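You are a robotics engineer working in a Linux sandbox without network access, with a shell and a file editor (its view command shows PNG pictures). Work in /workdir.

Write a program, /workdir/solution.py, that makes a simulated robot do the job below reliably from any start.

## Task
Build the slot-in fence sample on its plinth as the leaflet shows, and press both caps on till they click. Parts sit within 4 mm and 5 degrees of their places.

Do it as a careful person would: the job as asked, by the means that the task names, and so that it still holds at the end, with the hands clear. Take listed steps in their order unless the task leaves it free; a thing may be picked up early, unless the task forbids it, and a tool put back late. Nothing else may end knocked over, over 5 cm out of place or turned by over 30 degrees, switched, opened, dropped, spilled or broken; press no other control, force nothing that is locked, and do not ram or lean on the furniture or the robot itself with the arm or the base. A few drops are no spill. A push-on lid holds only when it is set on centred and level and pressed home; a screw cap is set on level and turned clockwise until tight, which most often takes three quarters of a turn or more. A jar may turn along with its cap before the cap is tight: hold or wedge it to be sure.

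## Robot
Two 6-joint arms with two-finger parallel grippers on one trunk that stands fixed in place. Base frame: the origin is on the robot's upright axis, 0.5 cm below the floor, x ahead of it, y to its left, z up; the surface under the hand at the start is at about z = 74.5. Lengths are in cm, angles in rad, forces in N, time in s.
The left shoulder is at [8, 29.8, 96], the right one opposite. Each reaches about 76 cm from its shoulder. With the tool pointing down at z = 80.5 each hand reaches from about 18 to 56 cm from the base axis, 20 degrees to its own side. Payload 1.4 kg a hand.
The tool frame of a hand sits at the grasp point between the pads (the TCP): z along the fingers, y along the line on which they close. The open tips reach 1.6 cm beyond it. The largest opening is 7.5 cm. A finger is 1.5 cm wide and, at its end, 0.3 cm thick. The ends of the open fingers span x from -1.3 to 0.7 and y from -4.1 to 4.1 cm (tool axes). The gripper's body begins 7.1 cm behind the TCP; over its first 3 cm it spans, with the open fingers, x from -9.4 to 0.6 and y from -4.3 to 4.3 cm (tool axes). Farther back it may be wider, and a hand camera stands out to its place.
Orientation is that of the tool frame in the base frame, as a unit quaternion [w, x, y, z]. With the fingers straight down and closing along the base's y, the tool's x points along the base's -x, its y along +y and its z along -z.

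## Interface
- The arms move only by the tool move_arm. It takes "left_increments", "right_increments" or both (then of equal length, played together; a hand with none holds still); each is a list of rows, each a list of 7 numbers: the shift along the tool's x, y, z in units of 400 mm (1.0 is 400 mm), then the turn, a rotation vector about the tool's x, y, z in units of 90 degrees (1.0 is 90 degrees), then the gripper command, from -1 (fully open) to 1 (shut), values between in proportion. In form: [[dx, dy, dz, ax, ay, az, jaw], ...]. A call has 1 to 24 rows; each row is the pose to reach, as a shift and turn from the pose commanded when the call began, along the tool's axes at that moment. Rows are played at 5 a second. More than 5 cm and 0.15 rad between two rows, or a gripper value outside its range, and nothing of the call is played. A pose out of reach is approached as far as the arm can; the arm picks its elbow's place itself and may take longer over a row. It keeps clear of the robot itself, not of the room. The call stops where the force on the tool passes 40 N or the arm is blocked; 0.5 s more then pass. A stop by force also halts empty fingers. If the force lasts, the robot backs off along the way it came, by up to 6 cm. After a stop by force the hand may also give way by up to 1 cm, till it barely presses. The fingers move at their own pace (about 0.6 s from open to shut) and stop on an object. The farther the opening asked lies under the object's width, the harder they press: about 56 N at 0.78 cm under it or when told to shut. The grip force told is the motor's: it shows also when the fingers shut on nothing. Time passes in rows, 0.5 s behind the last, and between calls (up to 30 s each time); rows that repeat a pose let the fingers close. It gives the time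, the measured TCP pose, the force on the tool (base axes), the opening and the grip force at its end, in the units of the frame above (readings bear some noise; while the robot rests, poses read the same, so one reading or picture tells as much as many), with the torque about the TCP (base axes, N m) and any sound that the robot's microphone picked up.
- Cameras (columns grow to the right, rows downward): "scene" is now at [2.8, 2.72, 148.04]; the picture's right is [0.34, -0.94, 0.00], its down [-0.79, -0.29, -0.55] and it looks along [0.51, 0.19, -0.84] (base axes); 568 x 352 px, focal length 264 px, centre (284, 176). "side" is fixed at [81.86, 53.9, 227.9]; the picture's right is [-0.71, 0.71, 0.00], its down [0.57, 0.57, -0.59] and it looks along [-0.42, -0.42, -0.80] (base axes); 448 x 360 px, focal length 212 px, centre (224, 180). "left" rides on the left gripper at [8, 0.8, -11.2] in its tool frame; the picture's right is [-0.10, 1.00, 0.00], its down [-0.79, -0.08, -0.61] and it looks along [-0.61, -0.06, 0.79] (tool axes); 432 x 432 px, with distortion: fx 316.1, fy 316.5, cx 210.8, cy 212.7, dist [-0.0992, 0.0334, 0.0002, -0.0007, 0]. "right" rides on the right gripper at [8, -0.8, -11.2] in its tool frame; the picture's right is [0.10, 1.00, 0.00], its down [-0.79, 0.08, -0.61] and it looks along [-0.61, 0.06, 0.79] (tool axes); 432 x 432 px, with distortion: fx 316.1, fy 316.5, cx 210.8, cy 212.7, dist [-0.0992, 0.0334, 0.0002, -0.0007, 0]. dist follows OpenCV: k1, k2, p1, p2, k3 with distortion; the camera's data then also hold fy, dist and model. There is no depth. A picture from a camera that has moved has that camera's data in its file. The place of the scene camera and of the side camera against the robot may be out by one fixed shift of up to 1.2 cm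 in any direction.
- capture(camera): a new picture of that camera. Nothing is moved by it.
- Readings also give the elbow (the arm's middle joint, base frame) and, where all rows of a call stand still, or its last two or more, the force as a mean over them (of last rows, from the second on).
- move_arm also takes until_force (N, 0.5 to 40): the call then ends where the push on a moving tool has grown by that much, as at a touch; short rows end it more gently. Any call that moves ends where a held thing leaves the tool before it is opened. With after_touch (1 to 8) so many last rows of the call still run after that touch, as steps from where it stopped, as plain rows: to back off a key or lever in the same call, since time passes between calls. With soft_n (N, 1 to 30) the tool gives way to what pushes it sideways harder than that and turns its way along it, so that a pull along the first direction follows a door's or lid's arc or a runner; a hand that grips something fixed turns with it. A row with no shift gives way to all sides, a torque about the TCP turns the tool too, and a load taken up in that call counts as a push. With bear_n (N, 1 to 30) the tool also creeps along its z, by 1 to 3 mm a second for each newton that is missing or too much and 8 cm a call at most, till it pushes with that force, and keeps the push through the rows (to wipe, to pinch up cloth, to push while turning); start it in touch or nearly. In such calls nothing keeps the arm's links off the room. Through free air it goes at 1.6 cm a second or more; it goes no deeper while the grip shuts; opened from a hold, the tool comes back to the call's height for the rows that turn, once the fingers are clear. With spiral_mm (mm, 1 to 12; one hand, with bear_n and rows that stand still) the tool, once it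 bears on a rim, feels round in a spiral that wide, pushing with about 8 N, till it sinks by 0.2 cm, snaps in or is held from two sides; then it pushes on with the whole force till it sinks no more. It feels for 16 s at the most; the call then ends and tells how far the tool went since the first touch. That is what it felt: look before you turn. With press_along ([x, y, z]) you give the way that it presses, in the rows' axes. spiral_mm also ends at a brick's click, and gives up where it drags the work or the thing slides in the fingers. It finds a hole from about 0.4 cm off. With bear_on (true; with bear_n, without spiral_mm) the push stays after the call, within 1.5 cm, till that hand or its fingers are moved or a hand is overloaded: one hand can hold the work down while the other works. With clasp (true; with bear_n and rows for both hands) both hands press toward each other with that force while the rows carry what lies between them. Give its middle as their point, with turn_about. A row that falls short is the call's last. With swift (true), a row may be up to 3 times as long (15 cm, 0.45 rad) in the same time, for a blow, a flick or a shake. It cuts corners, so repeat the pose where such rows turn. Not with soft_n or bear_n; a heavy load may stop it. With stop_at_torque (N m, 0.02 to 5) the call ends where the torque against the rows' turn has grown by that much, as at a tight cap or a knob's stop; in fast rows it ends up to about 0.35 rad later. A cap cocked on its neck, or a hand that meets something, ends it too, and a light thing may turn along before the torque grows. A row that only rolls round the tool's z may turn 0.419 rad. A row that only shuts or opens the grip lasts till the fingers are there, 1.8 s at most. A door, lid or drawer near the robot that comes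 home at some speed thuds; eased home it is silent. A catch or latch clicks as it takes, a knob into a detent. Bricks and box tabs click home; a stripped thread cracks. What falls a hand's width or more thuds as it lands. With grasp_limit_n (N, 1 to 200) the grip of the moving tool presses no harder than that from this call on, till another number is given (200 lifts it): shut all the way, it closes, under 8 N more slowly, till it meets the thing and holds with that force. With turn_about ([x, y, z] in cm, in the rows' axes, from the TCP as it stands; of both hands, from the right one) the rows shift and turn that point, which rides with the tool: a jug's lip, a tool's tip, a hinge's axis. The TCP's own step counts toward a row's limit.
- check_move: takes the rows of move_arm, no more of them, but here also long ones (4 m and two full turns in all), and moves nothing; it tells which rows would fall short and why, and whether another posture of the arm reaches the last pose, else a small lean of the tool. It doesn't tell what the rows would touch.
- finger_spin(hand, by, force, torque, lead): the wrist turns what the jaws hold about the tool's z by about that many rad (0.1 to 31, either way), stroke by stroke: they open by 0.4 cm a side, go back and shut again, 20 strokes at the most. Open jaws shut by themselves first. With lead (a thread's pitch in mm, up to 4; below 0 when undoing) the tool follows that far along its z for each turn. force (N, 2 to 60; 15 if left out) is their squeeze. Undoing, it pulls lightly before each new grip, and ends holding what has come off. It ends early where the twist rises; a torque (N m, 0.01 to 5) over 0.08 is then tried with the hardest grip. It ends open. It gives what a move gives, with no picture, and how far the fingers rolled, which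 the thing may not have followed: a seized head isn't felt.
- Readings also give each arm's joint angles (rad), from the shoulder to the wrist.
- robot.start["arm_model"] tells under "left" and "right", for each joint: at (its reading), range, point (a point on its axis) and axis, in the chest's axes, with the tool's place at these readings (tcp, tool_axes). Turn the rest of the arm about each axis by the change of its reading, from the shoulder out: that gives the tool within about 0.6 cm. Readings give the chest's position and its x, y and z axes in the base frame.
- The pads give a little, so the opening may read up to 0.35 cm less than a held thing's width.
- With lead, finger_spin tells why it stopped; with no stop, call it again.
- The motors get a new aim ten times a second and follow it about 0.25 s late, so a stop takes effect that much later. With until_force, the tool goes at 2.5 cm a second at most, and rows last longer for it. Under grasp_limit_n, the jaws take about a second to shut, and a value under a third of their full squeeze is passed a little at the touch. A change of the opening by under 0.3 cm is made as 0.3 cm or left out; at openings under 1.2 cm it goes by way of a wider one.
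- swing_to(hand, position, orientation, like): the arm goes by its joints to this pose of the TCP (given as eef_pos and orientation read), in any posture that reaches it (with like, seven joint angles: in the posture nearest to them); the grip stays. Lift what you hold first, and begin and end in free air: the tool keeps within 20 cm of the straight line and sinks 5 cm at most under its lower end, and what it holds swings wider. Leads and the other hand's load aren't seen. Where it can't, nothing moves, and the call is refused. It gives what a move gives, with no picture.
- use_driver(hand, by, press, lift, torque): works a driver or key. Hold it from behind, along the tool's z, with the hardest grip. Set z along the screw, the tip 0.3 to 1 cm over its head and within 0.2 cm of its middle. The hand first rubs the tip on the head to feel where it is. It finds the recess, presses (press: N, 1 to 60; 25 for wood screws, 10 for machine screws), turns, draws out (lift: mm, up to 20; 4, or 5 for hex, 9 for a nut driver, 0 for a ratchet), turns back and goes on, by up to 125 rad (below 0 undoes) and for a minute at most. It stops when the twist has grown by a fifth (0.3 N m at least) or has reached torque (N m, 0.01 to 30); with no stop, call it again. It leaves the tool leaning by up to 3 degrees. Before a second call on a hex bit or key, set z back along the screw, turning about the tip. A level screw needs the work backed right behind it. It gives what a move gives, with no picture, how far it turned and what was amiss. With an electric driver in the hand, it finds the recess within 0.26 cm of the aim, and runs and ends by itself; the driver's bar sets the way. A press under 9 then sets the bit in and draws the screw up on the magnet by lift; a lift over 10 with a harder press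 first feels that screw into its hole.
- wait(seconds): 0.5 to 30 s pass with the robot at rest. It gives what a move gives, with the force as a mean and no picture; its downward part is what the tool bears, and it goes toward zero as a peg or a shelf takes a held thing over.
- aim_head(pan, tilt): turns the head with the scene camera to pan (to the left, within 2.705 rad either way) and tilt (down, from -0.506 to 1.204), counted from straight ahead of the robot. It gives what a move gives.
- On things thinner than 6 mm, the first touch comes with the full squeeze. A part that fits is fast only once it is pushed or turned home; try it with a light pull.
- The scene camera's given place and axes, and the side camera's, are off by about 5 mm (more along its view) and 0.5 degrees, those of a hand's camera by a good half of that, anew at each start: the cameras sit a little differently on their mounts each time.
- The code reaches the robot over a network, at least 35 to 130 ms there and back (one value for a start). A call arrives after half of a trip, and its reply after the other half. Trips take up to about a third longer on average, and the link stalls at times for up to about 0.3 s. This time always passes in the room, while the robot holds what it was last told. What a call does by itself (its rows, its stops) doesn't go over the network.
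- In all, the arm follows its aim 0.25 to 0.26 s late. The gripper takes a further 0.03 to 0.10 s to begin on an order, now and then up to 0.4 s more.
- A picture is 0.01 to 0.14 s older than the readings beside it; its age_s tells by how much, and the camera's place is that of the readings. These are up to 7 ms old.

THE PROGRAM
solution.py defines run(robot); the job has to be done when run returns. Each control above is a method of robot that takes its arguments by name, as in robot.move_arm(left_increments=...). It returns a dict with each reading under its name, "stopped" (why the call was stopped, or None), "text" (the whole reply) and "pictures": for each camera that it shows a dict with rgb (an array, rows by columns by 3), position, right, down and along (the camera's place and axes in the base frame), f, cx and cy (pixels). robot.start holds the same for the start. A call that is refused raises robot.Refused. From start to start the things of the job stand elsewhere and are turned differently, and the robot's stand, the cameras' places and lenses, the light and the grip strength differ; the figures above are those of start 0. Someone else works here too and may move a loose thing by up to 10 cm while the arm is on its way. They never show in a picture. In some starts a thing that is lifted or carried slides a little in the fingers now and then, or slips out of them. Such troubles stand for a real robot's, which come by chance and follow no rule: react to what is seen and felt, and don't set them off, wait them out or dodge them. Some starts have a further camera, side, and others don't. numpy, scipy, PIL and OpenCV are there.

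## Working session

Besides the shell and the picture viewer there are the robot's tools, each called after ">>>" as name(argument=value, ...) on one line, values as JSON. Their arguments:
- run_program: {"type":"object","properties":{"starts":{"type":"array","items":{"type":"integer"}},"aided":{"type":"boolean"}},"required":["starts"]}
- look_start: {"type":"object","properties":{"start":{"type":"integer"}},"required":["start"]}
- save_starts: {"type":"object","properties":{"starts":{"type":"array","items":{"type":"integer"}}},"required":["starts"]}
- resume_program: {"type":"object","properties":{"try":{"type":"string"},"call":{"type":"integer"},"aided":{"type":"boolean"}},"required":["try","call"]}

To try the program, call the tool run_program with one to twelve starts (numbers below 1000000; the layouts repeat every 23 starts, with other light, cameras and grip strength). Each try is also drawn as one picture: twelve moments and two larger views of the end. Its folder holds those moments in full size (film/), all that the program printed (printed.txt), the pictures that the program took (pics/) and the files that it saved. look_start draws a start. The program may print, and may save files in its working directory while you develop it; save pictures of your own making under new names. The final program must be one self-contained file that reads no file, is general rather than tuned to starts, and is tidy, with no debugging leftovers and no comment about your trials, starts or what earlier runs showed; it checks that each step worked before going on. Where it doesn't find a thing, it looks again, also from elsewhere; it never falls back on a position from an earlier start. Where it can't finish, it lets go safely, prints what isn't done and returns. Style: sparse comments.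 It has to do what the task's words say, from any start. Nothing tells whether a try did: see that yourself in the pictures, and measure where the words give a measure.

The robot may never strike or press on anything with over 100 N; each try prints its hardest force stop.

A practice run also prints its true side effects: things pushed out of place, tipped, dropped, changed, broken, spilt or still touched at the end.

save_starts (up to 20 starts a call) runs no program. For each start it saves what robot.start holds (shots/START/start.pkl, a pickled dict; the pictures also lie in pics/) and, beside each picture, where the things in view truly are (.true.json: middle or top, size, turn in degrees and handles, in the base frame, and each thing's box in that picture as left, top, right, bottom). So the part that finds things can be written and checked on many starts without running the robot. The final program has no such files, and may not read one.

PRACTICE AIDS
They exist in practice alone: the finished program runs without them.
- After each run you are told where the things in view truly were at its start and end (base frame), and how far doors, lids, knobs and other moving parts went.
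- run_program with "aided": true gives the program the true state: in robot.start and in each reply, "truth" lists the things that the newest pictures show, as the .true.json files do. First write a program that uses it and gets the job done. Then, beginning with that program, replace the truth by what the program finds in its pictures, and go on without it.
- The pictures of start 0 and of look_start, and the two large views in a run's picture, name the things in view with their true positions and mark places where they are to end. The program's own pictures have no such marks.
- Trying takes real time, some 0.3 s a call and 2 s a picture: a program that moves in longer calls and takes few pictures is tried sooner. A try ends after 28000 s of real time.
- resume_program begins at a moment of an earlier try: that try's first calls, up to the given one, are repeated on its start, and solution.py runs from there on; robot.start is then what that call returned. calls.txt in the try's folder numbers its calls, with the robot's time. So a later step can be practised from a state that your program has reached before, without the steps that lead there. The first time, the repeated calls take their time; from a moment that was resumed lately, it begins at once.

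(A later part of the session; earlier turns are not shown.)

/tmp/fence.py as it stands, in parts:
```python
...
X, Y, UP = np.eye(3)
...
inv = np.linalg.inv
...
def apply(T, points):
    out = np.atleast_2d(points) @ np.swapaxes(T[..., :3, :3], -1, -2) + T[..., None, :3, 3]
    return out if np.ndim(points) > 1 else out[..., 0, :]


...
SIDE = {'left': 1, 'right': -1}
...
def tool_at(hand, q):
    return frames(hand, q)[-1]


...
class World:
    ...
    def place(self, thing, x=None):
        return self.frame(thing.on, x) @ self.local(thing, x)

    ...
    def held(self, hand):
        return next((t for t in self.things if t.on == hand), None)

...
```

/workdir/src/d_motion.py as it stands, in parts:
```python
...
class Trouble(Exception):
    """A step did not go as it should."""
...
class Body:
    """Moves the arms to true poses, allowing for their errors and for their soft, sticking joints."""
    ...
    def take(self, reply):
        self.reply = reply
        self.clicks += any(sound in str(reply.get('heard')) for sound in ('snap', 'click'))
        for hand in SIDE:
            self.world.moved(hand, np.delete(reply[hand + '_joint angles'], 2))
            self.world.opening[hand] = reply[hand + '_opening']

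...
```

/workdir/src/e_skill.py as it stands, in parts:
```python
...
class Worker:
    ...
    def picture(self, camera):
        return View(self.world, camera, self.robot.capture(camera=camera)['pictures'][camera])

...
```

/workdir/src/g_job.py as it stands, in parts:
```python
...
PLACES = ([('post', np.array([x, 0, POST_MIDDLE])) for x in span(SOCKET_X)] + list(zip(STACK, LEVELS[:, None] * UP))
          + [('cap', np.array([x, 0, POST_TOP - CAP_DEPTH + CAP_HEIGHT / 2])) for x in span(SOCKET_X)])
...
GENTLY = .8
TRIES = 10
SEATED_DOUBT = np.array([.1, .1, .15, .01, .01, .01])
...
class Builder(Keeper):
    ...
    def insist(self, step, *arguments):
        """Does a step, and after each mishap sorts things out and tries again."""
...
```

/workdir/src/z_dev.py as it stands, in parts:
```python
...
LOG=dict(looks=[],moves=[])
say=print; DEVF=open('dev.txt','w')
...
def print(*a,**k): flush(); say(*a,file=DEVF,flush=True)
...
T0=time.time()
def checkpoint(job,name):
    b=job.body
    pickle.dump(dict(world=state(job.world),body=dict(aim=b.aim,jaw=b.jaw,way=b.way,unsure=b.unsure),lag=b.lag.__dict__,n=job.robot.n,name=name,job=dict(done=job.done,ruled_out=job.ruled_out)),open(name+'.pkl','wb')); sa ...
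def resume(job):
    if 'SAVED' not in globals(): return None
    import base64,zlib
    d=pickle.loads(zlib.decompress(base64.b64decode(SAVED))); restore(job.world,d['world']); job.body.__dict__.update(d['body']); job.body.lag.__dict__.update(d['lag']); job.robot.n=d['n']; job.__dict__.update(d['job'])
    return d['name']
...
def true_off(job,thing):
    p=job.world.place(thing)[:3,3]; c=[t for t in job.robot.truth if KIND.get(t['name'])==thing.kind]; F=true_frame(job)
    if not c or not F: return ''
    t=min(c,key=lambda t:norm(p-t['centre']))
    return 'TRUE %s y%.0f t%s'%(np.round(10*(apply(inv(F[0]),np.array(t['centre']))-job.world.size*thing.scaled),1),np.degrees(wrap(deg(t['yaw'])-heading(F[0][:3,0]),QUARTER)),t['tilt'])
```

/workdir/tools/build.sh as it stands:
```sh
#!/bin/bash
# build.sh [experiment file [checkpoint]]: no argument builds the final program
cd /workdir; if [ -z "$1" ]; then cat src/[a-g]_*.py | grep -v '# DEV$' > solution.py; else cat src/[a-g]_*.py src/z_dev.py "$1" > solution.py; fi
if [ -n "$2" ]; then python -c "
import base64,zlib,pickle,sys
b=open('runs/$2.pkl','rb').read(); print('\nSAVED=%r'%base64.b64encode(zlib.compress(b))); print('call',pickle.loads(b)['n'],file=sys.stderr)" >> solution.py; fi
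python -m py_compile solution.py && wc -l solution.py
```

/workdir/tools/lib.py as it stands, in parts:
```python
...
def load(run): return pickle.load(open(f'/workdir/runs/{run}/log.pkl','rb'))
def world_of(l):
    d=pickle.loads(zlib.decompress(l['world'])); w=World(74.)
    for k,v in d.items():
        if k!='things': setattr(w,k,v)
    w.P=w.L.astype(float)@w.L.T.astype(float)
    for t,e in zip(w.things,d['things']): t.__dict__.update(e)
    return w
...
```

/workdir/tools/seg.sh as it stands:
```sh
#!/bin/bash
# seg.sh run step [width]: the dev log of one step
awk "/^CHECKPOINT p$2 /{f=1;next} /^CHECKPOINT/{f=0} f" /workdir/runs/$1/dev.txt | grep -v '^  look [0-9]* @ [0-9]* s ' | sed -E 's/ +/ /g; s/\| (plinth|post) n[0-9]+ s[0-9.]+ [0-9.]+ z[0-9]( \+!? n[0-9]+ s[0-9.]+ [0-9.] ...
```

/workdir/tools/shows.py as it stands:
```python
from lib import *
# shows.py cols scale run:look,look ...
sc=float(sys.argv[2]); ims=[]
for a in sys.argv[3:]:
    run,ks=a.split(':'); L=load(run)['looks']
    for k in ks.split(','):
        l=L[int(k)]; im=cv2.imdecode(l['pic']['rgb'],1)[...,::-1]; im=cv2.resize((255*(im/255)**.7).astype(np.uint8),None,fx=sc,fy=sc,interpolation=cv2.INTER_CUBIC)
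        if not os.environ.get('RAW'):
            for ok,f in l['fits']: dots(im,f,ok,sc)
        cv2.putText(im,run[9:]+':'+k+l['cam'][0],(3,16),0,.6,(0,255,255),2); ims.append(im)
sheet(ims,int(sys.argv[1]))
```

```bash
cd /workdir/tools && export OMP_NUM_THREADS=1 && cat > sl.py <<'EOF'
from lib import *
import re
for run in sorted(os.listdir('/workdir/runs')):
    f=f'/workdir/runs/{run}/dev.txt'
    if run<sys.argv[1] or not os.path.exists(f): continue
    ns=[int(x) for x in re.findall(r'! (\d+) stopped in row \d+ \(\w+ hand\): the held',open(f).read())]
    if not ns: continue
    G=load(run)
    for n in ns:
        k=[i for i,m in enumerate(G['moves']) if m['n']==n][0]; m=G['moves'][k]
        before=[l for l in G['looks'] if l['n']<n][-1]; i=len([l for l in G['looks'] if l['n']<n]); w=world_of(before)
        print(run,n,m['h'],'rows',len(m['aims']),'prev',[(p['h'][0],len(p['aims']),p['op']) for p in G['moves'][k-3:k]],'at',tool_at(m['h'],m['q'])[:3,3].round(),'plinth',w.place(w.plinth)[:3,3].round(),'next look',i,before['notes'][-1][:12])
EOF
python sl.py 025; ./seg.sh 029_start48 8 120 | grep -v '^ look\|anchor\| obs' | cut -c1-110 | head -40
```

```text
025_start0 321 left rows 38 prev [('l', 6, 3.5), ('l', 2, 1.71), ('l', 4, 1.71)] at [49. 60. 93.] plinth [49. 22. 75.] next look 90 + n15 s1.7 0
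025_start0 334 left rows 4 prev [('l', 2, 4.6), ('l', 5, 4.6), ('l', 2, 2.87)] at [48. 59. 82.] plinth [49. 22. 75.] next look 94 + n45 s6.7 1
025_start0 385 left rows 4 prev [('l', 3, 3.5), ('l', 6, 3.5), ('l', 2, 1.71)] at [35. 53. 81.] plinth [49. 22. 75.] next look 106 | rail n99 s
025_start0 404 left rows 4 prev [('l', 5, 3.48), ('l', 6, 3.48), ('l', 2, 1.71)] at [35. 51. 81.] plinth [49. 22. 75.] next look 112 | rail n98 s
029_start47 113 left rows 4 prev [('l', 5, 3.85), ('l', 6, 3.85), ('l', 2, 1.68)] at [ 51. -15.  81.] plinth [56. 18. 73.] next look 37 + n21 s7.9 0
029_start47 330 left rows 40 prev [('l', 6, 3.46), ('l', 2, 1.68), ('l', 4, 1.68)] at [65. 48. 88.] plinth [55. 18. 73.] next look 89 | larch n99 
029_start48 330 left rows 46 prev [('l', 6, 3.5), ('l', 2, 1.72), ('l', 4, 1.72)] at [49. -5. 92.] plinth [55. 25. 73.] next look 88 + n38 s8.4 1
029_start48 449 left rows 25 prev [('l', 5, 6.4), ('l', 2, 4.55), ('l', 4, 4.55)] at [ 50.  42. 103.] plinth [55. 25. 73.] next look 119 | cap n101 s
inspect rail off mm [-1.02 0.62 0.04] deg [-0. -0. -0.38] 
fetch rail [28.8 36.97 74.14] cost 1.96 left tip -0 [33.04 19.32 89.94]
 took rail left off [-0.02 -0.03 -0.01] opening 1.72 1.6723537337541952
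 took rail right off [-0.05 0.09 0.06] opening 1.72 1.6723537337541952
low [-1. -1. 0.] grip right [-0.17 0.99 -0. 2.3 -0.77 -0. ]
 start off mm [-3.03 -0.96 2.41] deg [ 0.69 0.14 -0.14]
 entered -0.11 off mm [-4.81 -4.17 -0.68] deg [1.59 0.92 0.32]
DEPTH rail 0.18 off mm [-5.36 -2.29 -3.14] deg [1.5 0.68 0.26] true [55.0, 25.9, 99.8] y-75.0 t3
TROUBLE the rail did not go in
low [1. 1. 0.] grip right [-0.21 0.98 0.01 2.28 0.21 0.11]
 start off mm [ 2.13 2.43 -6.15] deg [-0.85 -0.48 -0.24]
 entered 2.17 off mm [ 1.67 -0.39 -23.96] deg [-0.83 -1.26 -0.23]
DEPTH rail 2.13 off mm [ 1.95 -0.14 -23.33] deg [-0.97 -1.12 -0.4 ] true [54.4, 25.7, 97.2] y-76.0 t1
down 0.57 off mm [ 1.66 0.21 -7.35] deg [-0.66 -0.55 -0.4 ]
SEATED rail 0.6 off mm [ 1.86 0.38 -1.26] deg [-0.84 0.2 0.03] TRUE [ 1.9 -0.4 -2.4] y0 t0 
```

```bash
cd /workdir && cat > src/x11.py <<'EOF'
DROP=dict(post=1.,cap=0.,rail=0.,larch=0.,teal=0.); STEPS=2
ROWS=dict(post=16,cap=34,rail=80,larch=80,teal=80)
D=dict(left=None)
_play2=Body.play
def play2(s,hand,aims):
    if s.world.held(hand) and D['left'] is not None and len(aims)>2:
        if D['left']<len(aims):
            k=max(D['left'],2); D['left']=None; t=s.world.held(hand)
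            _play2(s,hand,aims[:k]); say('drop',t.kind,apply(inv(s.world.place(s.world.plinth)),s.world.place(t)[:3,3]).round()); print('DROP',t.kind,s.robot.n)
            for jaw in (1-2*min(s.world.opening[hand]+1.,7.5)/7.5,1.):
                s.take(s.robot.move_arm(**{hand+'_increments':[[0,0,0,0,0,0,jaw]]*4}))
            s.aim,s.unsure=dict(s.world.q),set(SIDE)
            raise Trouble('-')
        D['left']-=len(aims)
    _play2(s,hand,aims)
Body.play=play2
_watch=Builder.watch
def watch(s,*a): D['left']=None; return _watch(s,*a)
Builder.watch=watch
def experiment(job):
    rng=np.random.default_rng(int(abs(job.robot.start['left_wrist_force'][0]*10+job.robot.start['left_eef_pos'][0]*1000+job.robot.start['right_eef_pos'][1]*777)))
    try:
        if not resume(job): job.insist(job.get_ready); checkpoint(job,'p0')
        for kind,where in PLACES[job.done:STEPS]:
            job.part,job.body.clicks=None,0
            D['left']=int(rng.uniform(0,ROWS[kind])) if rng.random()<DROP[kind] else None
            job.insist(job.fill,kind,where); job.done+=1; checkpoint(job,'p%d'%job.done)
    except Trouble as t: say('GAVE UP',t)
    D['left']=None
    job.insist(job.clear_away)
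    job.picture('scene')
    for t in sorted([t for t in job.world.things if t.on=='plinth'],key=lambda t:t.scaled[2]): print('END',t.kind,true_off(job,t))
    say('done',job.done,'calls',job.robot.n,'looks',len(LOG['looks']),'real %.0f'%(time.time()-T0))
EOF
sed -i 's/^TRIES = 10$/TRIES = 10/' src/g_job.py; echo 'TRIES=5' >> src/x11.py; tools/build.sh src/x11.py
```

```text
1882 solution.py
```

>>> run_program(starts=[1,2,3,4,5,6,7,8], aided=true)

```text
start 1: the program ran to its end; ended at 421 s after 178 calls; force stops 0; side effects: none; picture: runs/031_start1/film.png
truly, at the start (base frame, cm): fence plinth middle [55.8, 17.4, 76.3], turned -68.0 degrees; grooved post middle [68.7, 45.1, 84.7], turned -69.0 degrees; grooved post middle [63.3, -4.2, 84.7], turned -60.0 degrees; fence rail middle [41.0, 45.5, 74.5], turned -81.0 degrees; larch slat middle [38.3, -5.9, 75.1], turned -109.0 degrees; larch slat middle [34.3, 43.2, 75.1], turned -84.0 degrees; larch slat middle [56.8, -15.1, 75.1], turned -78.0 degrees; teal slat middle [47.1, 50.4, 75.1], turned -93.0 degrees; larch slat middle [56.4, 46.6, 75.1], turned -91.0 degrees; fence rail middle [51.6, -16.2, 74.5], turned -87.0 degrees; pyramid cap middle [37.5, 16.3, 74.7], turned -83.0 degrees; pyramid cap middle [40.8, 8.0, 74.7], turned -98.0 degrees
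truly, at the end (base frame, cm): fence plinth middle [55.8, 17.4, 76.3], turned -68.0 degrees; grooved post middle [59.8, 7.5, 87.3], turned 112.0 degrees; grooved post middle [51.7, 27.3, 87.3], turned -68.0 degrees; fence rail middle [41.0, 45.5, 74.5], turned -81.0 degrees; larch slat middle [38.3, -5.9, 75.1], turned -109.0 degrees; larch slat middle [34.3, 43.2, 75.1], turned -84.0 degrees; larch slat middle [56.8, -15.1, 75.1], turned -78.0 degrees; teal slat middle [47.1, 50.4, 75.1], turned -93.0 degrees; larch slat middle [56.4, 46.6, 75.1], turned -91.0 degrees; fence rail middle [51.6, -16.2, 74.5], turned -87.0 degrees; pyramid cap middle [37.5, 16.3, 74.7], turned -83.0 degrees; pyramid cap middle [40.8, 8.0, 74.7], turned -98.0 degrees
drop post [-16.  17.  17.]
T0: -
T0: post did not go in
drop post [ -8. -10.  16.]
T1: -
T1: post has swung in fingers
done 2 calls 178 looks 48 real 488

start 2: the program ran to its end; ended at 250 s after 103 calls; force stops 0; side effects: none; picture: runs/031_start2/film.png
truly, at the start (base frame, cm): fence plinth middle [54.1, 25.4, 76.3], turned -78.0 degrees; grooved post middle [56.6, 54.6, 84.8], turned -96.0 degrees; grooved post middle [74.5, 4.8, 84.8], turned -57.0 degrees; fence rail middle [28.1, 37.1, 74.5], turned -70.0 degrees; larch slat middle [49.2, -1.4, 75.1], turned -72.0 degrees; larch slat middle [35.0, 53.6, 75.1], turned -74.0 degrees; larch slat middle [58.4, -7.8, 75.1], turned -71.0 degrees; teal slat middle [44.3, 55.6, 75.1], turned -76.0 degrees; larch slat middle [48.3, 57.7, 75.1], turned -71.0 degrees; fence rail middle [38.1, -4.7, 74.5], turned -91.0 degrees; pyramid cap middle [41.6, 32.3, 74.7], turned -92.0 degrees; pyramid cap middle [37.1, 21.4, 74.7], turned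 -75.0 degrees; fence sample leaflet middle [74.7, 32.2, 86.0], turned -81.0 degrees
truly, at the end (base frame, cm): fence plinth middle [54.1, 25.4, 76.3], turned -78.0 degrees; grooved post middle [44.7, 15.0, 77.1], turned -54.0 degrees; grooved post middle [74.5, 4.8, 84.8], turned -57.0 degrees; fence rail middle [28.1, 37.1, 74.5], turned -70.0 degrees; larch slat middle [49.2, -1.4, 75.1], turned -72.0 degrees; larch slat middle [35.0, 53.6, 75.1], turned -74.0 degrees; larch slat middle [58.4, -7.8, 75.1], turned -71.0 degrees; teal slat middle [44.3, 55.6, 75.1], turned -76.0 degrees; larch slat middle [48.3, 57.7, 75.1], turned -71.0 degrees; fence rail middle [38.1, -4.7, 74.5], turned -91.0 degrees; pyramid cap middle [41.6, 32.3, 74.7], turned -92.0 degrees; pyramid cap middle [37.1, 21.4, 74.7], turned -75.0 degrees
drop post [-23.   9.  17.]
T0: -
T0: post is not made out over its place
T0: no way to take it
T0: no way to take it
T0: post is not where it was thought
GAVE UP the post is not where it was thought
done 0 calls 103 looks 31 real 270

start 3: the program ran to its end; ended at 386 s after 125 calls; force stops 0; side effects: none; picture: runs/031_start3/film.png
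truly, at the start (base frame, cm): fence plinth middle [56.4, 16.2, 76.5], turned -78.0 degrees; grooved post middle [62.2, 40.4, 85.5], turned -122.0 degrees; grooved post middle [62.3, -7.2, 85.5], turned -80.0 degrees; fence rail middle [45.0, 47.5, 74.5], turned -86.0 degrees; larch slat middle [40.6, -7.4, 75.2], turned -52.0 degrees; larch slat middle [27.4, 31.5, 75.2], turned -120.0 degrees; larch slat middle [57.5, -15.5, 75.2], turned -85.0 degrees; teal slat middle [50.3, 48.8, 75.2], turned -80.0 degrees; larch slat middle [55.9, 47.4, 75.2], turned -84.0 degrees; fence rail middle [50.8, -18.2, 74.5], turned -84.0 degrees; pyramid cap middle [42.5, 22.7, 74.7], turned -100.0 degrees; pyramid cap middle [43.7, 7.6, 74.7], turned -74.0 degrees
truly, at the end (base frame, cm): fence plinth middle [56.4, 16.2, 76.5], turned -78.0 degrees; grooved post middle [68.4, 32.1, 81.7], turned -78.0 degrees; grooved post middle [53.9, 27.5, 88.4], turned -78.0 degrees; fence rail middle [45.0, 47.5, 74.5], turned -86.0 degrees; larch slat middle [40.6, -7.4, 75.2], turned -52.0 degrees; larch slat middle [27.4, 31.5, 75.2], turned -120.0 degrees; larch slat middle [57.5, -15.5, 75.2], turned -85.0 degrees; teal slat middle [50.3, 48.8, 75.2], turned -80.0 degrees; larch slat middle [55.9, 47.4, 75.2], turned -84.0 degrees; fence rail middle [50.8, -18.2, 74.5], turned -84.0 degrees; pyramid cap middle [42.5, 22.7, 74.7], turned -100.0 degrees; pyramid cap middle [43.7, 7.6, 74.7], turned -74.0 degrees
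drop post [-12.   5.  21.]
T0: -
T0: post is not where it was thought
T1: post is not where it was thought
T1: post is not where it was thought
T1: post is not where it was thought
T1: post is not where it was thought
T1: post is not where it was thought
GAVE UP the post is not where it was thought
done 1 calls 125 looks 42 real 420

start 4: the program ran to its end; ended at 412 s after 174 calls; force stops 0; side effects: none; picture: runs/031_start4/film.png
truly, at the start (base frame, cm): fence plinth middle [53.9, 22.6, 76.1], turned -76.0 degrees; grooved post middle [57.9, 46.8, 84.6], turned -98.0 degrees; grooved post middle [67.1, -6.0, 84.6], turned -68.0 degrees; fence rail middle [40.7, 53.8, 74.3], turned -76.0 degrees; larch slat middle [38.4, -1.7, 74.9], turned -113.0 degrees; larch slat middle [26.2, 43.5, 74.9], turned -115.0 degrees; larch slat middle [59.7, -11.3, 74.9], turned -82.0 degrees; teal slat middle [45.9, 54.5, 74.9], turned -85.0 degrees; larch slat middle [51.1, 53.2, 74.9], turned -79.0 degrees; fence rail middle [52.5, -8.1, 74.3], turned -74.0 degrees; pyramid cap middle [39.9, 33.1, 74.5], turned -102.0 degrees; pyramid cap middle [43.0, 15.1, 74.5], turned -43.0 degrees; fence sample leaflet middle [75.9, 27.2, 87.2], turned -79.0 degrees
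truly, at the end (base frame, cm): fence plinth middle [53.7, 21.2, 76.1], turned -79.0 degrees; grooved post middle [46.1, -9.7, 84.6], turned -131.0 degrees; grooved post middle [29.5, 30.3, 84.6], turned 86.0 degrees; fence rail middle [40.7, 53.8, 74.3], turned -76.0 degrees; larch slat middle [38.4, -1.7, 74.9], turned -113.0 degrees; larch slat middle [26.2, 43.5, 74.9], turned -115.0 degrees; larch slat middle [59.7, -11.3, 74.9], turned -82.0 degrees; teal slat middle [45.9, 54.5, 74.9], turned -85.0 degrees; larch slat middle [51.1, 53.2, 74.9], turned -79.0 degrees; fence rail middle [52.5, -8.1, 74.3], turned -74.0 degrees; pyramid cap middle [39.9, 33.1, 74.5], turned -102.0 degrees; pyramid cap middle [43.0, 15.1, 74.5], turned -43.0 degrees
drop post [-18.   9.  17.]
T0: -
T0: post is not made out over its place
T0: post did not go in
T0: post is not made out over its place
T0: post is not made out over its place
GAVE UP the post is not made out over its place
done 0 calls 174 looks 46 real 486

start 5: the program ran to its end; ended at 475 s after 196 calls; force stops 0; side effects: slot post0 is still touched; picture: runs/031_start5/film.png
truly, at the start (base frame, cm): fence plinth middle [56.5, 16.0, 77.5], turned -93.0 degrees; grooved post middle [61.6, 46.2, 86.2], turned -97.0 degrees; grooved post middle [63.1, -7.2, 86.2], turned -51.0 degrees; fence rail middle [44.2, 48.2, 75.7], turned -96.0 degrees; larch slat middle [44.8, -5.8, 76.3], turned -83.0 degrees; larch slat middle [31.5, 33.6, 76.3], turned -74.0 degrees; larch slat middle [56.9, -17.5, 76.3], turned -83.0 degrees; teal slat middle [49.8, 51.7, 76.3], turned -82.0 degrees; larch slat middle [55.0, 50.6, 76.3], turned -81.0 degrees; fence rail middle [50.4, -16.6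, 75.7], turned -80.0 degrees; pyramid cap middle [41.5, 26.0, 75.9], turned -64.0 degrees; pyramid cap middle [40.1, 17.0, 75.9], turned -105.0 degrees
truly, at the end (base frame, cm): fence plinth middle [56.4, 15.9, 77.5], turned -94.0 degrees; grooved post middle [25.8, 3.8, 82.3], turned -103.0 degrees; grooved post middle [57.1, 27.0, 88.9], turned 86.0 degrees; fence rail middle [44.2, 48.2, 75.7], turned -96.0 degrees; larch slat middle [39.0, -8.2, 76.3], turned -43.0 degrees; larch slat middle [31.5, 33.6, 76.3], turned -74.0 degrees; larch slat middle [56.9, -17.5, 76.3], turned -83.0 degrees; teal slat middle [49.8, 51.7, 76.3], turned -82.0 degrees; larch slat middle [55.0, 50.6, 76.3], turned -81.0 degrees; fence rail middle [50.4, -16.6, 75.7], turned -80.0 degrees; pyramid cap middle [41.5, 26.0, 75.9], turned -64.0 degrees; pyramid cap middle [40.1, 17.0, 75.9], turned -105.0 degrees
drop post [-25.   4.  17.]
T0: -
T0: post did not go in
T0: left arm finds no free way
drop post [12. -1. 23.]
T1: -
T1: post did not go in
T1: post is not where it was thought
T1: no way to take it
T1: post is not where it was thought
GAVE UP the post is not where it was thought
done 1 calls 196 looks 54 real 562

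start 6: the program ran to its end; ended at 356 s after 146 calls; force stops 0; side effects: none; picture: runs/031_start6/film.png
truly, at the start (base frame, cm): fence plinth middle [59.6, 4.0, 77.0], turned -97.0 degrees; grooved post middle [69.4, 34.1, 86.3], turned -124.0 degrees; grooved post middle [57.7, -25.9, 86.3], turned -94.0 degrees; fence rail middle [51.4, 34.7, 75.0], turned -97.0 degrees; larch slat middle [45.0, -16.0, 75.6], turned -96.0 degrees; larch slat middle [34.7, 29.5, 75.6], turned -96.0 degrees; larch slat middle [50.9, -29.4, 75.6], turned -98.0 degrees; teal slat middle [58.2, 35.5, 75.6], turned -97.0 degrees; larch slat middle [62.3, 35.7, 75.6], turned -95.0 degrees; fence rail middle [36.4, -23.6, 75.0], turned -93.0 degrees; pyramid cap middle [45.2, 8.4, 75.2], turned -78.0 degrees; pyramid cap middle [39.9, 0.0, 75.2], turned -103.0 degrees
truly, at the end (base frame, cm): fence plinth middle [59.5, 4.0, 77.0], turned -96.0 degrees; grooved post middle [78.4, 22.6, 77.5], turned -81.0 degrees; grooved post middle [49.6, 15.8, 86.3], turned 27.0 degrees; fence rail middle [51.4, 34.7, 75.0], turned -97.0 degrees; larch slat middle [45.0, -16.0, 75.6], turned -96.0 degrees; larch slat middle [34.7, 29.5, 75.6], turned -96.0 degrees; larch slat middle [50.9, -29.4, 75.6], turned -98.0 degrees; teal slat middle [58.2, 35.5, 75.6], turned -97.0 degrees; larch slat middle [62.3, 35.7, 75.6], turned -95.0 degrees; fence rail middle [36.4, -23.6, 75.0], turned -93.0 degrees; pyramid cap middle [45.2, 8.4, 75.2], turned -78.0 degrees; pyramid cap middle [39.9, 0.0, 75.2], turned -103.0 degrees
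drop post [-15.   5.  21.]
T0: -
T0: post is not where it was thought
T0: post did not go in
T0: post did not go in
T0: there is no place to look from
GAVE UP there is no place to look from
T0: left arm finds no free way
done 0 calls 146 looks 38 real 444

start 7: the program ran to its end; ended at 417 s after 158 calls; force stops 0; side effects: none; picture: runs/031_start7/film.png
truly, at the start (base frame, cm): fence plinth middle [56.9, 14.3, 75.9], turned -74.0 degrees; grooved post middle [61.8, 42.2, 84.1], turned -93.0 degrees; grooved post middle [66.9, -15.3, 84.1], turned -93.0 degrees; fence rail middle [43.6, 49.6, 74.2], turned -77.0 degrees; larch slat middle [35.4, -7.5, 74.7], turned -84.0 degrees; larch slat middle [33.6, 32.8, 74.7], turned -111.0 degrees; larch slat middle [43.1, -5.4, 74.7], turned -102.0 degrees; teal slat middle [51.6, 47.4, 74.7], turned -80.0 degrees; larch slat middle [56.4, 45.6, 74.7], turned -81.0 degrees; fence rail middle [53.3, -19.0, 74.2], turned -81.0 degrees; pyramid cap middle [38.2, 14.2, 74.4], turned -104.0 degrees; pyramid cap middle [44.5, 8.1, 74.4], turned -79.0 degrees
truly, at the end (base frame, cm): fence plinth middle [56.9, 14.3, 75.9], turned -74.0 degrees; grooved post middle [56.2, -34.3, 75.2], turned 169.0 degrees; grooved post middle [54.0, 24.2, 86.6], turned 105.0 degrees; fence rail middle [43.6, 49.6, 74.2], turned -77.0 degrees; larch slat middle [35.4, -7.5, 74.7], turned -84.0 degrees; larch slat middle [33.6, 32.8, 74.7], turned -111.0 degrees; larch slat middle [43.1, -5.4, 74.7], turned -102.0 degrees; teal slat middle [51.6, 47.4, 74.7], turned -80.0 degrees; larch slat middle [56.3, 45.6, 74.7], turned -83.0 degrees; fence rail middle [53.5, -19.0, 74.2], turned -78.0 degrees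; pyramid cap middle [38.2, 14.2, 74.4], turned -104.0 degrees; pyramid cap middle [44.5, 8.1, 74.4], turned -79.0 degrees
drop post [-26.  12.  15.]
T0: -
T0: post did not go in
T1: post is not where it was thought
T1: post is not where it was thought
T1: post is not where it was thought
T1: post is not where it was thought
T1: post is not where it was thought
GAVE UP the post is not where it was thought
done 1 calls 158 looks 46 real 455

start 8: the program ran to its end; ended at 440 s after 179 calls; force stops 0; side effects: none; picture: runs/031_start8/film.png
truly, at the start (base frame, cm): fence plinth middle [60.7, 3.3, 76.6], turned -96.0 degrees; grooved post middle [70.2, 34.5, 84.9], turned -117.0 degrees; grooved post middle [67.9, -24.2, 84.9], turned -87.0 degrees; fence rail middle [50.6, 29.8, 74.8], turned -97.0 degrees; larch slat middle [37.8, -15.7, 75.4], turned -96.0 degrees; larch slat middle [38.9, 28.0, 75.4], turned -70.0 degrees; larch slat middle [52.4, -28.1, 75.4], turned -86.0 degrees; teal slat middle [56.3, 39.4, 75.4], turned -85.0 degrees; larch slat middle [61.4, 34.4, 75.4], turned -91.0 degrees; fence rail middle [47.8, -22.7, 74.8], turned -94.0 degrees; pyramid cap middle [44.5, 12.8, 75.0], turned -115.0 degrees; pyramid cap middle [43.0, 3.4, 75.0], turned -87.0 degrees
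truly, at the end (base frame, cm): fence plinth middle [60.7, 3.2, 76.6], turned -96.0 degrees; grooved post middle [38.9, 0.8, 75.9], turned -132.0 degrees; grooved post middle [61.7, 13.8, 87.5], turned 84.0 degrees; fence rail middle [50.6, 29.8, 74.8], turned -97.0 degrees; larch slat middle [37.8, -15.9, 75.4], turned -96.0 degrees; larch slat middle [38.9, 28.0, 75.4], turned -70.0 degrees; larch slat middle [52.4, -28.1, 75.4], turned -86.0 degrees; teal slat middle [56.3, 39.4, 75.4], turned -85.0 degrees; larch slat middle [61.4, 34.4, 75.4], turned -91.0 degrees; fence rail middle [47.8, -22.7, 74.8], turned -94.0 degrees; pyramid cap middle [44.5, 12.8, 75.0], turned -115.0 degrees; pyramid cap middle [43.3, 5.0, 75.0], turned -84.0 degrees
drop post [-19.   6.  18.]
T0: -
T0: post is not made out over its place
T0: right arm finds no free way
T1: no way to take it
T1: post is not where it was thought
T1: no way to take it
drop post [  3. -23.  10.]
T1: -
T1: post is not where it was thought
GAVE UP the post is not where it was thought
done 1 calls 178 looks 48 real 480
```

```bash
cd /workdir/tools && export OMP_NUM_THREADS=1 && python - <<'EOF'
from lib import *
for run,ns in (('025_start0',(321,334,385,404)),('029_start47',(113,330)),('029_start48',(330,449))):
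    M=load(run)['moves']
    for n in ns:
        k=[i for i,m in enumerate(M) if m['n']==n][0]; print(run,n,[(m['n'],m['h'][0],m['op'],round(m['clock'],1)) for m in M[k-1:k+2]])
EOF
grep -n -A3 -i "^113\|^114" ../runs/029_start47/calls.txt | cut -c1-200 | head -8; for s in 2 4 7; do echo == $s; ./seg.sh 031_start$s 0 135 | sed -n '/DROP/,$p' | sed -E 's/([0-9]\.[0-9])[0-9]+([] ])/\1\2/g; s/off mm //; s/ deg / /' | head -24; done
```

```text
025_start0 321 [(320, 'l', 1.71, 727.7), (321, 'l', 0.0, 729.8), (324, 'l', 0.0, 736.2)]
025_start0 334 [(333, 'l', 2.87, 750.1), (334, 'l', 0.0, 751.7), (337, 'l', 0.0, 758.5)]
025_start0 385 [(384, 'l', 1.71, 848.4), (385, 'l', 0.0, 849.6), (389, 'l', 0.0, 858.5)]
025_start0 404 [(403, 'l', 1.71, 881.8), (404, 'l', 0.0, 883.4), (407, 'l', 0.0, 889.3)]
029_start47 113 [(112, 'l', 1.68, 271.2), (113, 'l', 0.0, 272.9), (115, 'l', 1.78, 276.4)]
029_start47 330 [(329, 'l', 1.68, 772.4), (330, 'l', 0.0, 774.4), (335, 'l', 0.0, 784.5)]
029_start48 330 [(328, 'l', 1.72, 722.7), (330, 'l', 0.0, 733.0), (335, 'l', 0.0, 743.8)]
029_start48 449 [(448, 'l', 4.55, 981.1), (449, 'l', 3.53, 986.0), (453, 'l', 0.0, 993.3)]
113:113 272.9 s move_arm
114:114 275.1 s wait
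115-115 276.4 s move_arm
116-116 278.0 s move_arm
117-117 278.9 s swing_to
== 2
DROP post 52
TROUBLE -
 anchor right True 0.4 0.017
 anchor left True 2.5 0.063
 anchor left False 3.0 0.138
low [-1. -1. 0.] grip left [ 0. 0.9 -0.3 0. 0.0 0.5]
 look 21 @ 64 r P P5 +! n58 s7.4 0.6 z20
 obs True 0.4 [ -3.5 -10.7 -3.2] [3.7 0.1 0.4]
 look 22 @ 66 r P P
 obs True 0.4 [-0.2 0.6 -0.2] [ 0.7 0.9 -0.5]
 look 23 @ 69 r P P
 obs True 0.4 [ 0.7 -1.5 -0.8 ] [ 1.0 0.4 -0.0]
TROUBLE the post is not made out over its place
 anchor left False 3.6 0.155
 anchor left False 0.5 0.031
 anchor right False 0.6 0.002
 look 25 @ 83 r P + n187 s31.5 0.9 z9 + n195 s30.9 0.7 z4 + n170 s31.1 0.8 z4 + n210 s31.6 0.9 z0 + n210 s31.5 0.9 z9 + n177 s30.9
inspect post [ 0.2 -0.0 -0.2 ] [0.0 0.0 7.9] 1.801278295814991
TROUBLE no way to take it
GONE post [39.2 12.4 84.5]
 seek post [71.1 24.2 75.3] 0.3 table [-0. 1. 0.]
 look 27 @ 92 r + n205 s26.6 0.9 z2 + n205 s26.8 0.9 z6 +! n187 s26.4 0.5 z6 + n132 s26.1 0.7 z7 + n172 s26.6 0.9 z2 + n172 s26.8 
inspect post [ 0.3 -0.6 0.0] [-0.0 -0.0 0.2 ] 1.8694829371571542
TROUBLE no way to take it
== 4
DROP post 54
TROUBLE -
 anchor right True 0.6 0.017
 anchor left True 2.8 0.080
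low [-1. -1. 0.] grip left [ 0. -0.9 -0.3 -0. -0.0 0.5 ]
 anchor right False 0.6 0.008
 look 21 @ 66 r P P4 +! n58 s7.2 0.1 z0
 obs True 0.4 [ -1.6 -10.0 4.0] [-3.5 -0.1 -0.0]
 look 22 @ 68 r P P
 obs True 0.4 [ 0.6 -0.8 -0.3] [ 0.0 -0.1 0.1]
 look 23 @ 71 r P P
 obs True 0.4 [-0.8 1.1 -1.2] [-0.7 -0.6 -0.0]
TROUBLE the post is not made out over its place
 anchor left False 1.6 0.056
 anchor left False 3.1 0.083
 look 25 @ 83 r + n207 s31.8 0.9 z4 + n207 s31.7 0.9 z15 +! n182 s31.2 0.8 z29 + n185 s31.2 0.9 z15 + n185 s31.8 0.9 z5 + n184 s31
inspect post [-1.1 -1.9 -0.1] [ 0.0 -0.0 8.0] 1.7380694773793222
fetch post [65.8 -5.7 84.4] cost 2.9 right tip -0 [40.2 12.4 84.0]
 look 26 @ 87 r + n65 s8.6 0.9 z0
 look 27 @ 89 r + n74 s6.2 1.0 z2
 took post right off [-0.0 0.2 0.0] opening 3.8 3.8449185159681125
 look 28 @ 98 l | plinth! n146 s3.0 0.4 z33 P
 look 29 @ 100 l | plinth! n104 s3.1 0.5 z20 P
 took post left off [ 0.0 0.0 -0.0] opening 3.9 3.8449185159681125
== 7
DROP post 52
TROUBLE -
 anchor right True 0.5 0.016
 anchor left True 2.8 0.072
low [-1. 1. 0.] grip left [ 0. -0.9 -0.1 -0. 0.1 0.3]
 look 21 @ 63 r P P
 obs True 0.0 [ 1.0 -0.9 -15.2] [ 2.8 -0.6 0.2]
 look 22 @ 65 r P P
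 obs True 0.0 [ 0.0 -0.1 -0.0] [-0.0 0.0 -0.1]
 look 23 @ 68 r P P
 obs True 0.0 [-0.3 0.2 0.2] [0.6 0.4 0.0]
 start [-6.2 -2.5 15.3] [-2.3 1.7 -0.6]
 entered 0.0 [ -2.8 -14.3 26.5] [-8.9 6.2 1.9 ]
 look 24 @ 72 r P | post! n70 s2.8 0.3 z10
DEPTH post 0.0 [ -2.8 -14.2 26.5] [-8.9 6.2 1.9 ] true [55.0, 24.1, 89.2] y-73.0 t7
TROUBLE the post did not go in
 anchor left False 6.0 0.216
 look 26 @ 84 r + n164 s28.0 0.9 z2 + n166 s28.3 0.9 z16 +! n182 s28.1 0.4 z8 + n187 s27.5 0.9 z10 + n187 s28.0 0.9 z2 + n187 s28.
inspect post [ 1.9 -2.1 0.2] [-0.0 -0.0 3.5] 1.557055177986622
fetch post [ 65.9 -16.0 84.5] cost 2.2 right tip -0 [34.9 6.9 89.9]
 look 27 @ 87 r + n63 s8.5 0.9 z1
 look 28 @ 89 r + n73 s7.0 1.0 z1
 took post right off [-0.1 0.1 0.0] opening 3.7 3.6821463098125884
 anchor right False 0.8 0.020
```

```bash
cd /workdir/tools && export OMP_NUM_THREADS=1 && python shows.py 5 0.8 031_start2:21,22,23,25 031_start4:21,22,23 031_start7:21,22,24
```

```text
(no output)
```

View /workdir/v/a.png

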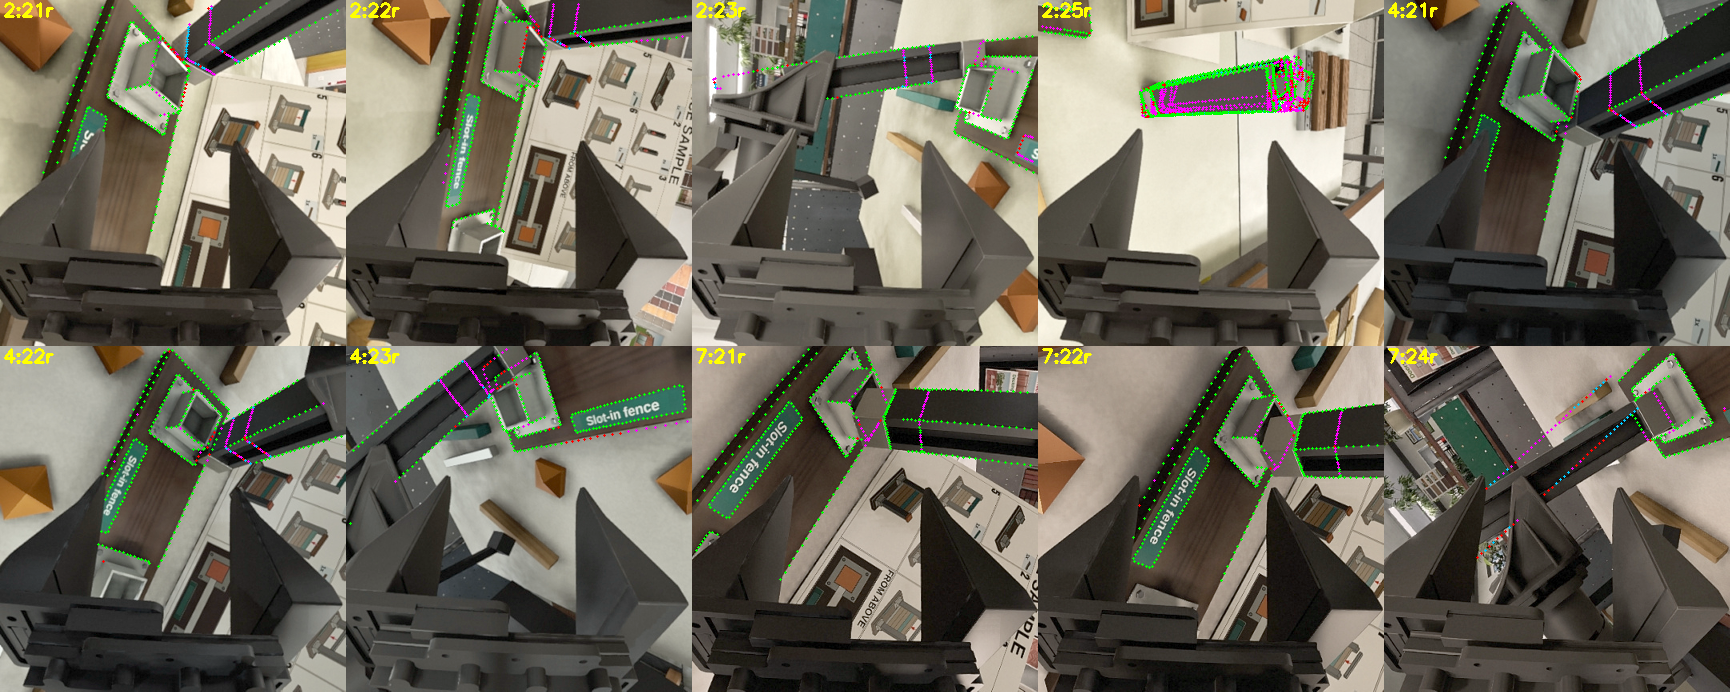

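```bash
cd /workdir/tools && export OMP_NUM_THREADS=1 && for s in 2 3 5 6 7 8; do echo == $s; grep -v anchor ../runs/031_start$s/dev.txt | sed -n '/DROP/,$p' | grep -v '^  obs\|^  took\|^low\|^  start\|entered' | sed -E 's/^  look ([0-9]+) @ ([0-9]+) (.).*/L\1\3@\2/; s/([0-9]\.[0-9])[0-9]+/\1/g; s/off mm.*deg \[[^]]*\]//; s/ +/ /g; s/TROUBLE (the )?(post )?/!/; s/is not where it was thought/NWT/' | tr '\n' ' ' | cut -c1-1300; echo; done
```

```text
== 2
DROP post 52 !- L20s@58 L21r@64 L22r@66 L23r@69 !is not made out over its place L24s@74 L25r@83 inspect post 1.8 !no way to take it L26s@90 GONE post [39.2 12.4 84.5]  seek post [71.1 24.2 75.3] 0.3 table [-0. 1. 0.] L27r@92 inspect post 1.8 !no way to take it L28s@95 L29l@98  seek post [72.6 20.5 75.3] 0.4 table [-1. 0. -0.] !NWT 

== 3
DROP post 51 !- L20s@58  seek post [79.6 37.4 75.4] 0.4 table [ 0. -1. -0.] L21l@60  seek post [90.4 37.4 75.4] 0.3 None None  seek post [86.7 36.4 75.4] 0.3 None None  seek post [74.0 33.2 75.4] 0.3 None None  seek post [88.4 35.7 75.4] 0.3 None None  seek post [68.5 31.9 75.4] 0.3 None None  seek post [76.5 33.3 75.4] 0.3 None None  seek post [82.2 35.4 75.4] 0.2 None None  seek post [88.6 34.4 75.4] 0.2 None None !NWT L22s@63  seek post [79.2 37.3 75.4] 0.4 table [-0. -1. 0.] L23r@65 inspect post 1.4 fetch post [62.9 -6.6 85.3] cost 0.3 left tip -0 None L24l@69 L25l@71 L26r@78 L27r@80 L28r@83 L29r@86 DEPTH post 2.1 true [54.0, 27.5, 89.2] y-78.0 t1 L30l@92 SEATED post 0.6 TRUE [ 0.5 -1. -0.5] y0 t0 1.7 CHECKPOINT p1 92 clock 244.5 real 259 L31s@94 L32l@96  seek post [73.4 33.2 75.4] 0.3 None None  seek post [90.4 36.2 75.4] 0.4 None None  seek post [90.1 37.1 75.4] 0.3 None None  seek post [76.4 34.1 75.4] 0.3 None None  seek post [84.6 35.8 75.4] 0.3 None None  seek post [68.8 32.0 75.4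] 0.2 None None  seek post [70.1 32.9 85.3] 0.2 None None  seek post [76.3 31.9 75.4] 0.2 None None !NWT L33s@99  seek post [79.5 7.4 75.4] 0.3 table [ 1. 0. -0.] L34l@102  seek post [79.5 13.4 75.4] 0.4 None None  seek post [81.5 11.3 75.4] 0.4 None None  seek post [79.5 6.4 75.4] 0.3 None Non

== 5
DROP post 51 !- L20s@57 L21r@63 L22r@65 L23r@68 L24r@72 DEPTH post 0.0 true [58.9, 30.7, 89.2] y-89.0 t7 !did not go in L25s@77 L26r@84 inspect post 1.9 fetch post [63.1 -7.7 86.0] cost 3.3 right tip -0 [38.6 -7.6 96.4] go left 1 6.0 1.6 !left arm finds no free way L27s@92 L28r@94 inspect post 1.1 fetch post [63.0 -7.7 86.0] cost 2.7 right tip -0 [43. 16.2 93.7] L29r@96 L30r@98 L31l@105 L32l@107 L33r@116 L34r@118 L35r@120 L36r@123 DEPTH post 2.1 true [57.2, 27.0, 89.8] y86.0 t1 L37l@130 SEATED post 0.6 TRUE [-0.5 0.1 -1.6] y0 t0 1.0 CHECKPOINT p1 130 clock 304.0 real 343 L38s@132 L39l@134 inspect post 2.0 fetch post [35.7 8.0 85.9] cost 0.1 right tip -0 None L40r@137 L41r@139 DROP post 143 !- L42s@150 L43l@156 L44l@158 L45l@161 L46l@165 DEPTH post 0.0 true [55.9, 4.1, 91.7] y-91.0 t8 !did not go in L47s@170 L48r@178  seek post [22.3 7.5 76.4] 0.4 table [-0. 1. 0.] !NWT L49s@182 GONE post [22.7 8.4 76.4] GONE larch [44.6 -6.2 75.9]  seek post [77.8 10.8 76.4] 0.5 table [ 0. -1. -0.]  seek larch [39.0 -8.6 75.9] 0.7 table [ 0. -0. 1.] L50l@185 inspect post 0.5 !no way to take it L51s@189 GONE post [80.0 9.6 76.4]  seek post [77.3 13.9 76.4] 0.5 table [ 1. -0. -0.] L52l@192  seek post [76.9 6.4 76.4] 0.3 None None  seek post [76.1 10.0 76.4] 0.3 None None  seek post [87.6 4.1 76.4] 

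== 6
DROP post 57 !- L21s@65  seek post [78.6 -8.7 75.8 ] 0.4 table [ 0. 1. -0.] L22r@69  seek post [ 75.7 -12.3 75.7] 0.4 None None  seek post [75.6 -8.3 75.7] 0.4 None None  seek post [77.3 -9.3 75.7] 0.4 None None  seek post [77.2 -9.4 75.7] 0.4 None None  seek post [ 75.6 -14.5 75.7] 0.3 None None  seek post [77.4 -9.3 75.7] 0.4 None None  seek post [77.6 -9.3 75.7] 0.4 None None  seek post [ 74.3 -14.5 75.7] 0.3 None None  seek post [77.5 -9.3 75.7] 0.4 None None !NWT L23s@73  seek post [78.5 -8.8 75.7] 0.4 table [-0. 1. 0.] L24r@75 inspect post 1.7 fetch post [ 57.9 -26.5 85.9] cost 2.5 right tip -0 [48.2 13.6 94.3] L25r@77 L26r@79 L27l@87 L28l@89 L29r@100 L30r@102 L31r@106 DEPTH post 0.0 true [61.3, 15.8, 89.3] y84.0 t2 !did not go in L32s@113 L33r@119 L34r@121 L35r@125 DEPTH post 0.0 true [61.2, 15.9, 89.3] y83.0 t2 !did not go in L36s@132 !there is no place to look from go left 1 8.6 1.2 !left arm finds no free way 

== 7
DROP post 52 !- L20s@58 L21r@63 L22r@65 L23r@68 L24r@72 DEPTH post 0.0 true [55.0, 24.1, 89.2] y-73.0 t7 !did not go in L25s@77 L26r@84 inspect post 1.5 fetch post [ 65.9 -16.0 84.5] cost 2.2 right tip -0 [34.9 6.9 89.9] L27r@87 L28r@89 L29l@97 L30l@99 L31r@108 L32r@111 L33r@114 DEPTH post 2.6 true [54.0, 24.2, 86.6] y105.0 t1 L34l@121 SEATED post 0.6 TRUE [ 1.1 -0.6 -0.2] y-1 t0 0.3 CHECKPOINT p1 121 clock 282.4 real 310 L35s@123 GONE post [ 42.7 -23.4 84.4]  seek post [74.6 6.5 75.5] 0.4 table [-1. -0. -0.] L36l@126  seek post [72.3 9.6 75.5] 0.5 table [ 0. 1. -0.] !NWT L37s@130 GONE post [73.9 9.1 75.5]  seek post [73.9 10.5 75.5] 0.4 table [-0. 1. 0.] L38l@133  seek post [81.9 -1.8 75.5] 0.3 table [ 0. -1. 0.] !NWT L39s@137 GONE post [81.9 -1.3 75.5]  seek post [74.0 10.4 75.5] 0.4 table [-1. -0. -0.] L40l@140  seek post [81.1 -6.4 75.5] 0.3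 None None  seek post [80.1 5.8 75.5] 0.2 table [ 1. 0. -0.] !NWT L41s@144 GONE post [80.1 6.4 75.5]  seek post [74.7 6.4 75.5] 0.4 table [-0. -1. -0.] L42l@147  seek post [88.2 0.2 75.5] 0.2 None None  seek post [91.1 14.3 75.5] 0.2 table [-1. 0. 0.] !NWT L43s@151 GONE post [88.0 14.0 75.5]  seek post [74.5 6.4 75.5] 0.4 table [ 0. -1. 0.] L44l@154  seek post [82.0 -2.7 75.5] 0.2 None None !NWT L45s@158 END post TRUE [ 1.3 -0.6 -0.4] y-1 

== 8
DROP post 52 !- L20s@58 L21r@64 L22r@66 L23r@69 !is not made out over its place L24s@74 L25r@81 inspect post 1.7 fetch post [ 67.6 -24.6 84.8] cost 2.7 right tip -0 [36.8 9.5 91.2] L26r@84 L27r@86 L28l@94 L29l@96 L30r@106 L31r@110 L32r@113 DEPTH post 2.3 true [62.1, 13.7, 88.0] y84.0 t2 go right 1 8.6 1.4 !right arm finds no free way  ! 121 None {'right hand out of reach, approached as far as the arm can': 'row 2 (row 2: the arm would meet the other arm; short by 1.5 cm and 0.0 rad)'} L33s@127 GONE post [46.0 -4.9 84.8] GONE cap [42.6 3.3 74.9]  seek post [78.2 -0.9 75.7] 0.4 table [-0. 1. -0.]  seek cap [43.0 5.0 74.9] 0.7 table [-0. 0. 1.] L34l@129 SEATED post 0.6 TRUE [ 0.4 -1.1 -0.5] y0 t0 2.4 CHECKPOINT p1 129 clock 299.5 real 325 L35s@132 L36r@135 inspect post 0.6 !no way to take it L37s@139 L38r@142  seek post [78.1 -0.8 75.7] 0.4 table [ 1. 0. -0.] !NWT L39s@146 GONE post [77.8 -1.6 75.7]  seek post [76.4 -4. 75.7] 0.4 None None  seek post [78.2 -3.8 75.7] 0.4 table [ 0. -1. -0.] L40r@149 inspect post 0.6 !no way to take it L41s@153 GONE post [80.1 -0.6 75.7 ]  seek post [78.0 -4.0 75.7 ] 0.4 None None  seek post [39.4 -3.1 75.7 ] 0.4 table [ 1. 0. -0.] L42r@155 inspect post 0.8 fetch post [38.2 -3.8 75.7] cost 1.1 right tip -0 None L43r@157 L44r@159 DROP post 163 !- L45s
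```

```bash
cd /workdir/tools && export OMP_NUM_THREADS=1 && RAW=1 python shows.py 4 0.85 031_start2:24,26 031_start3:20 031_start5:47,49 031_start6:21,36 031_start7:25,35 031_start8:24,33,41
```

```text
(no output)
```

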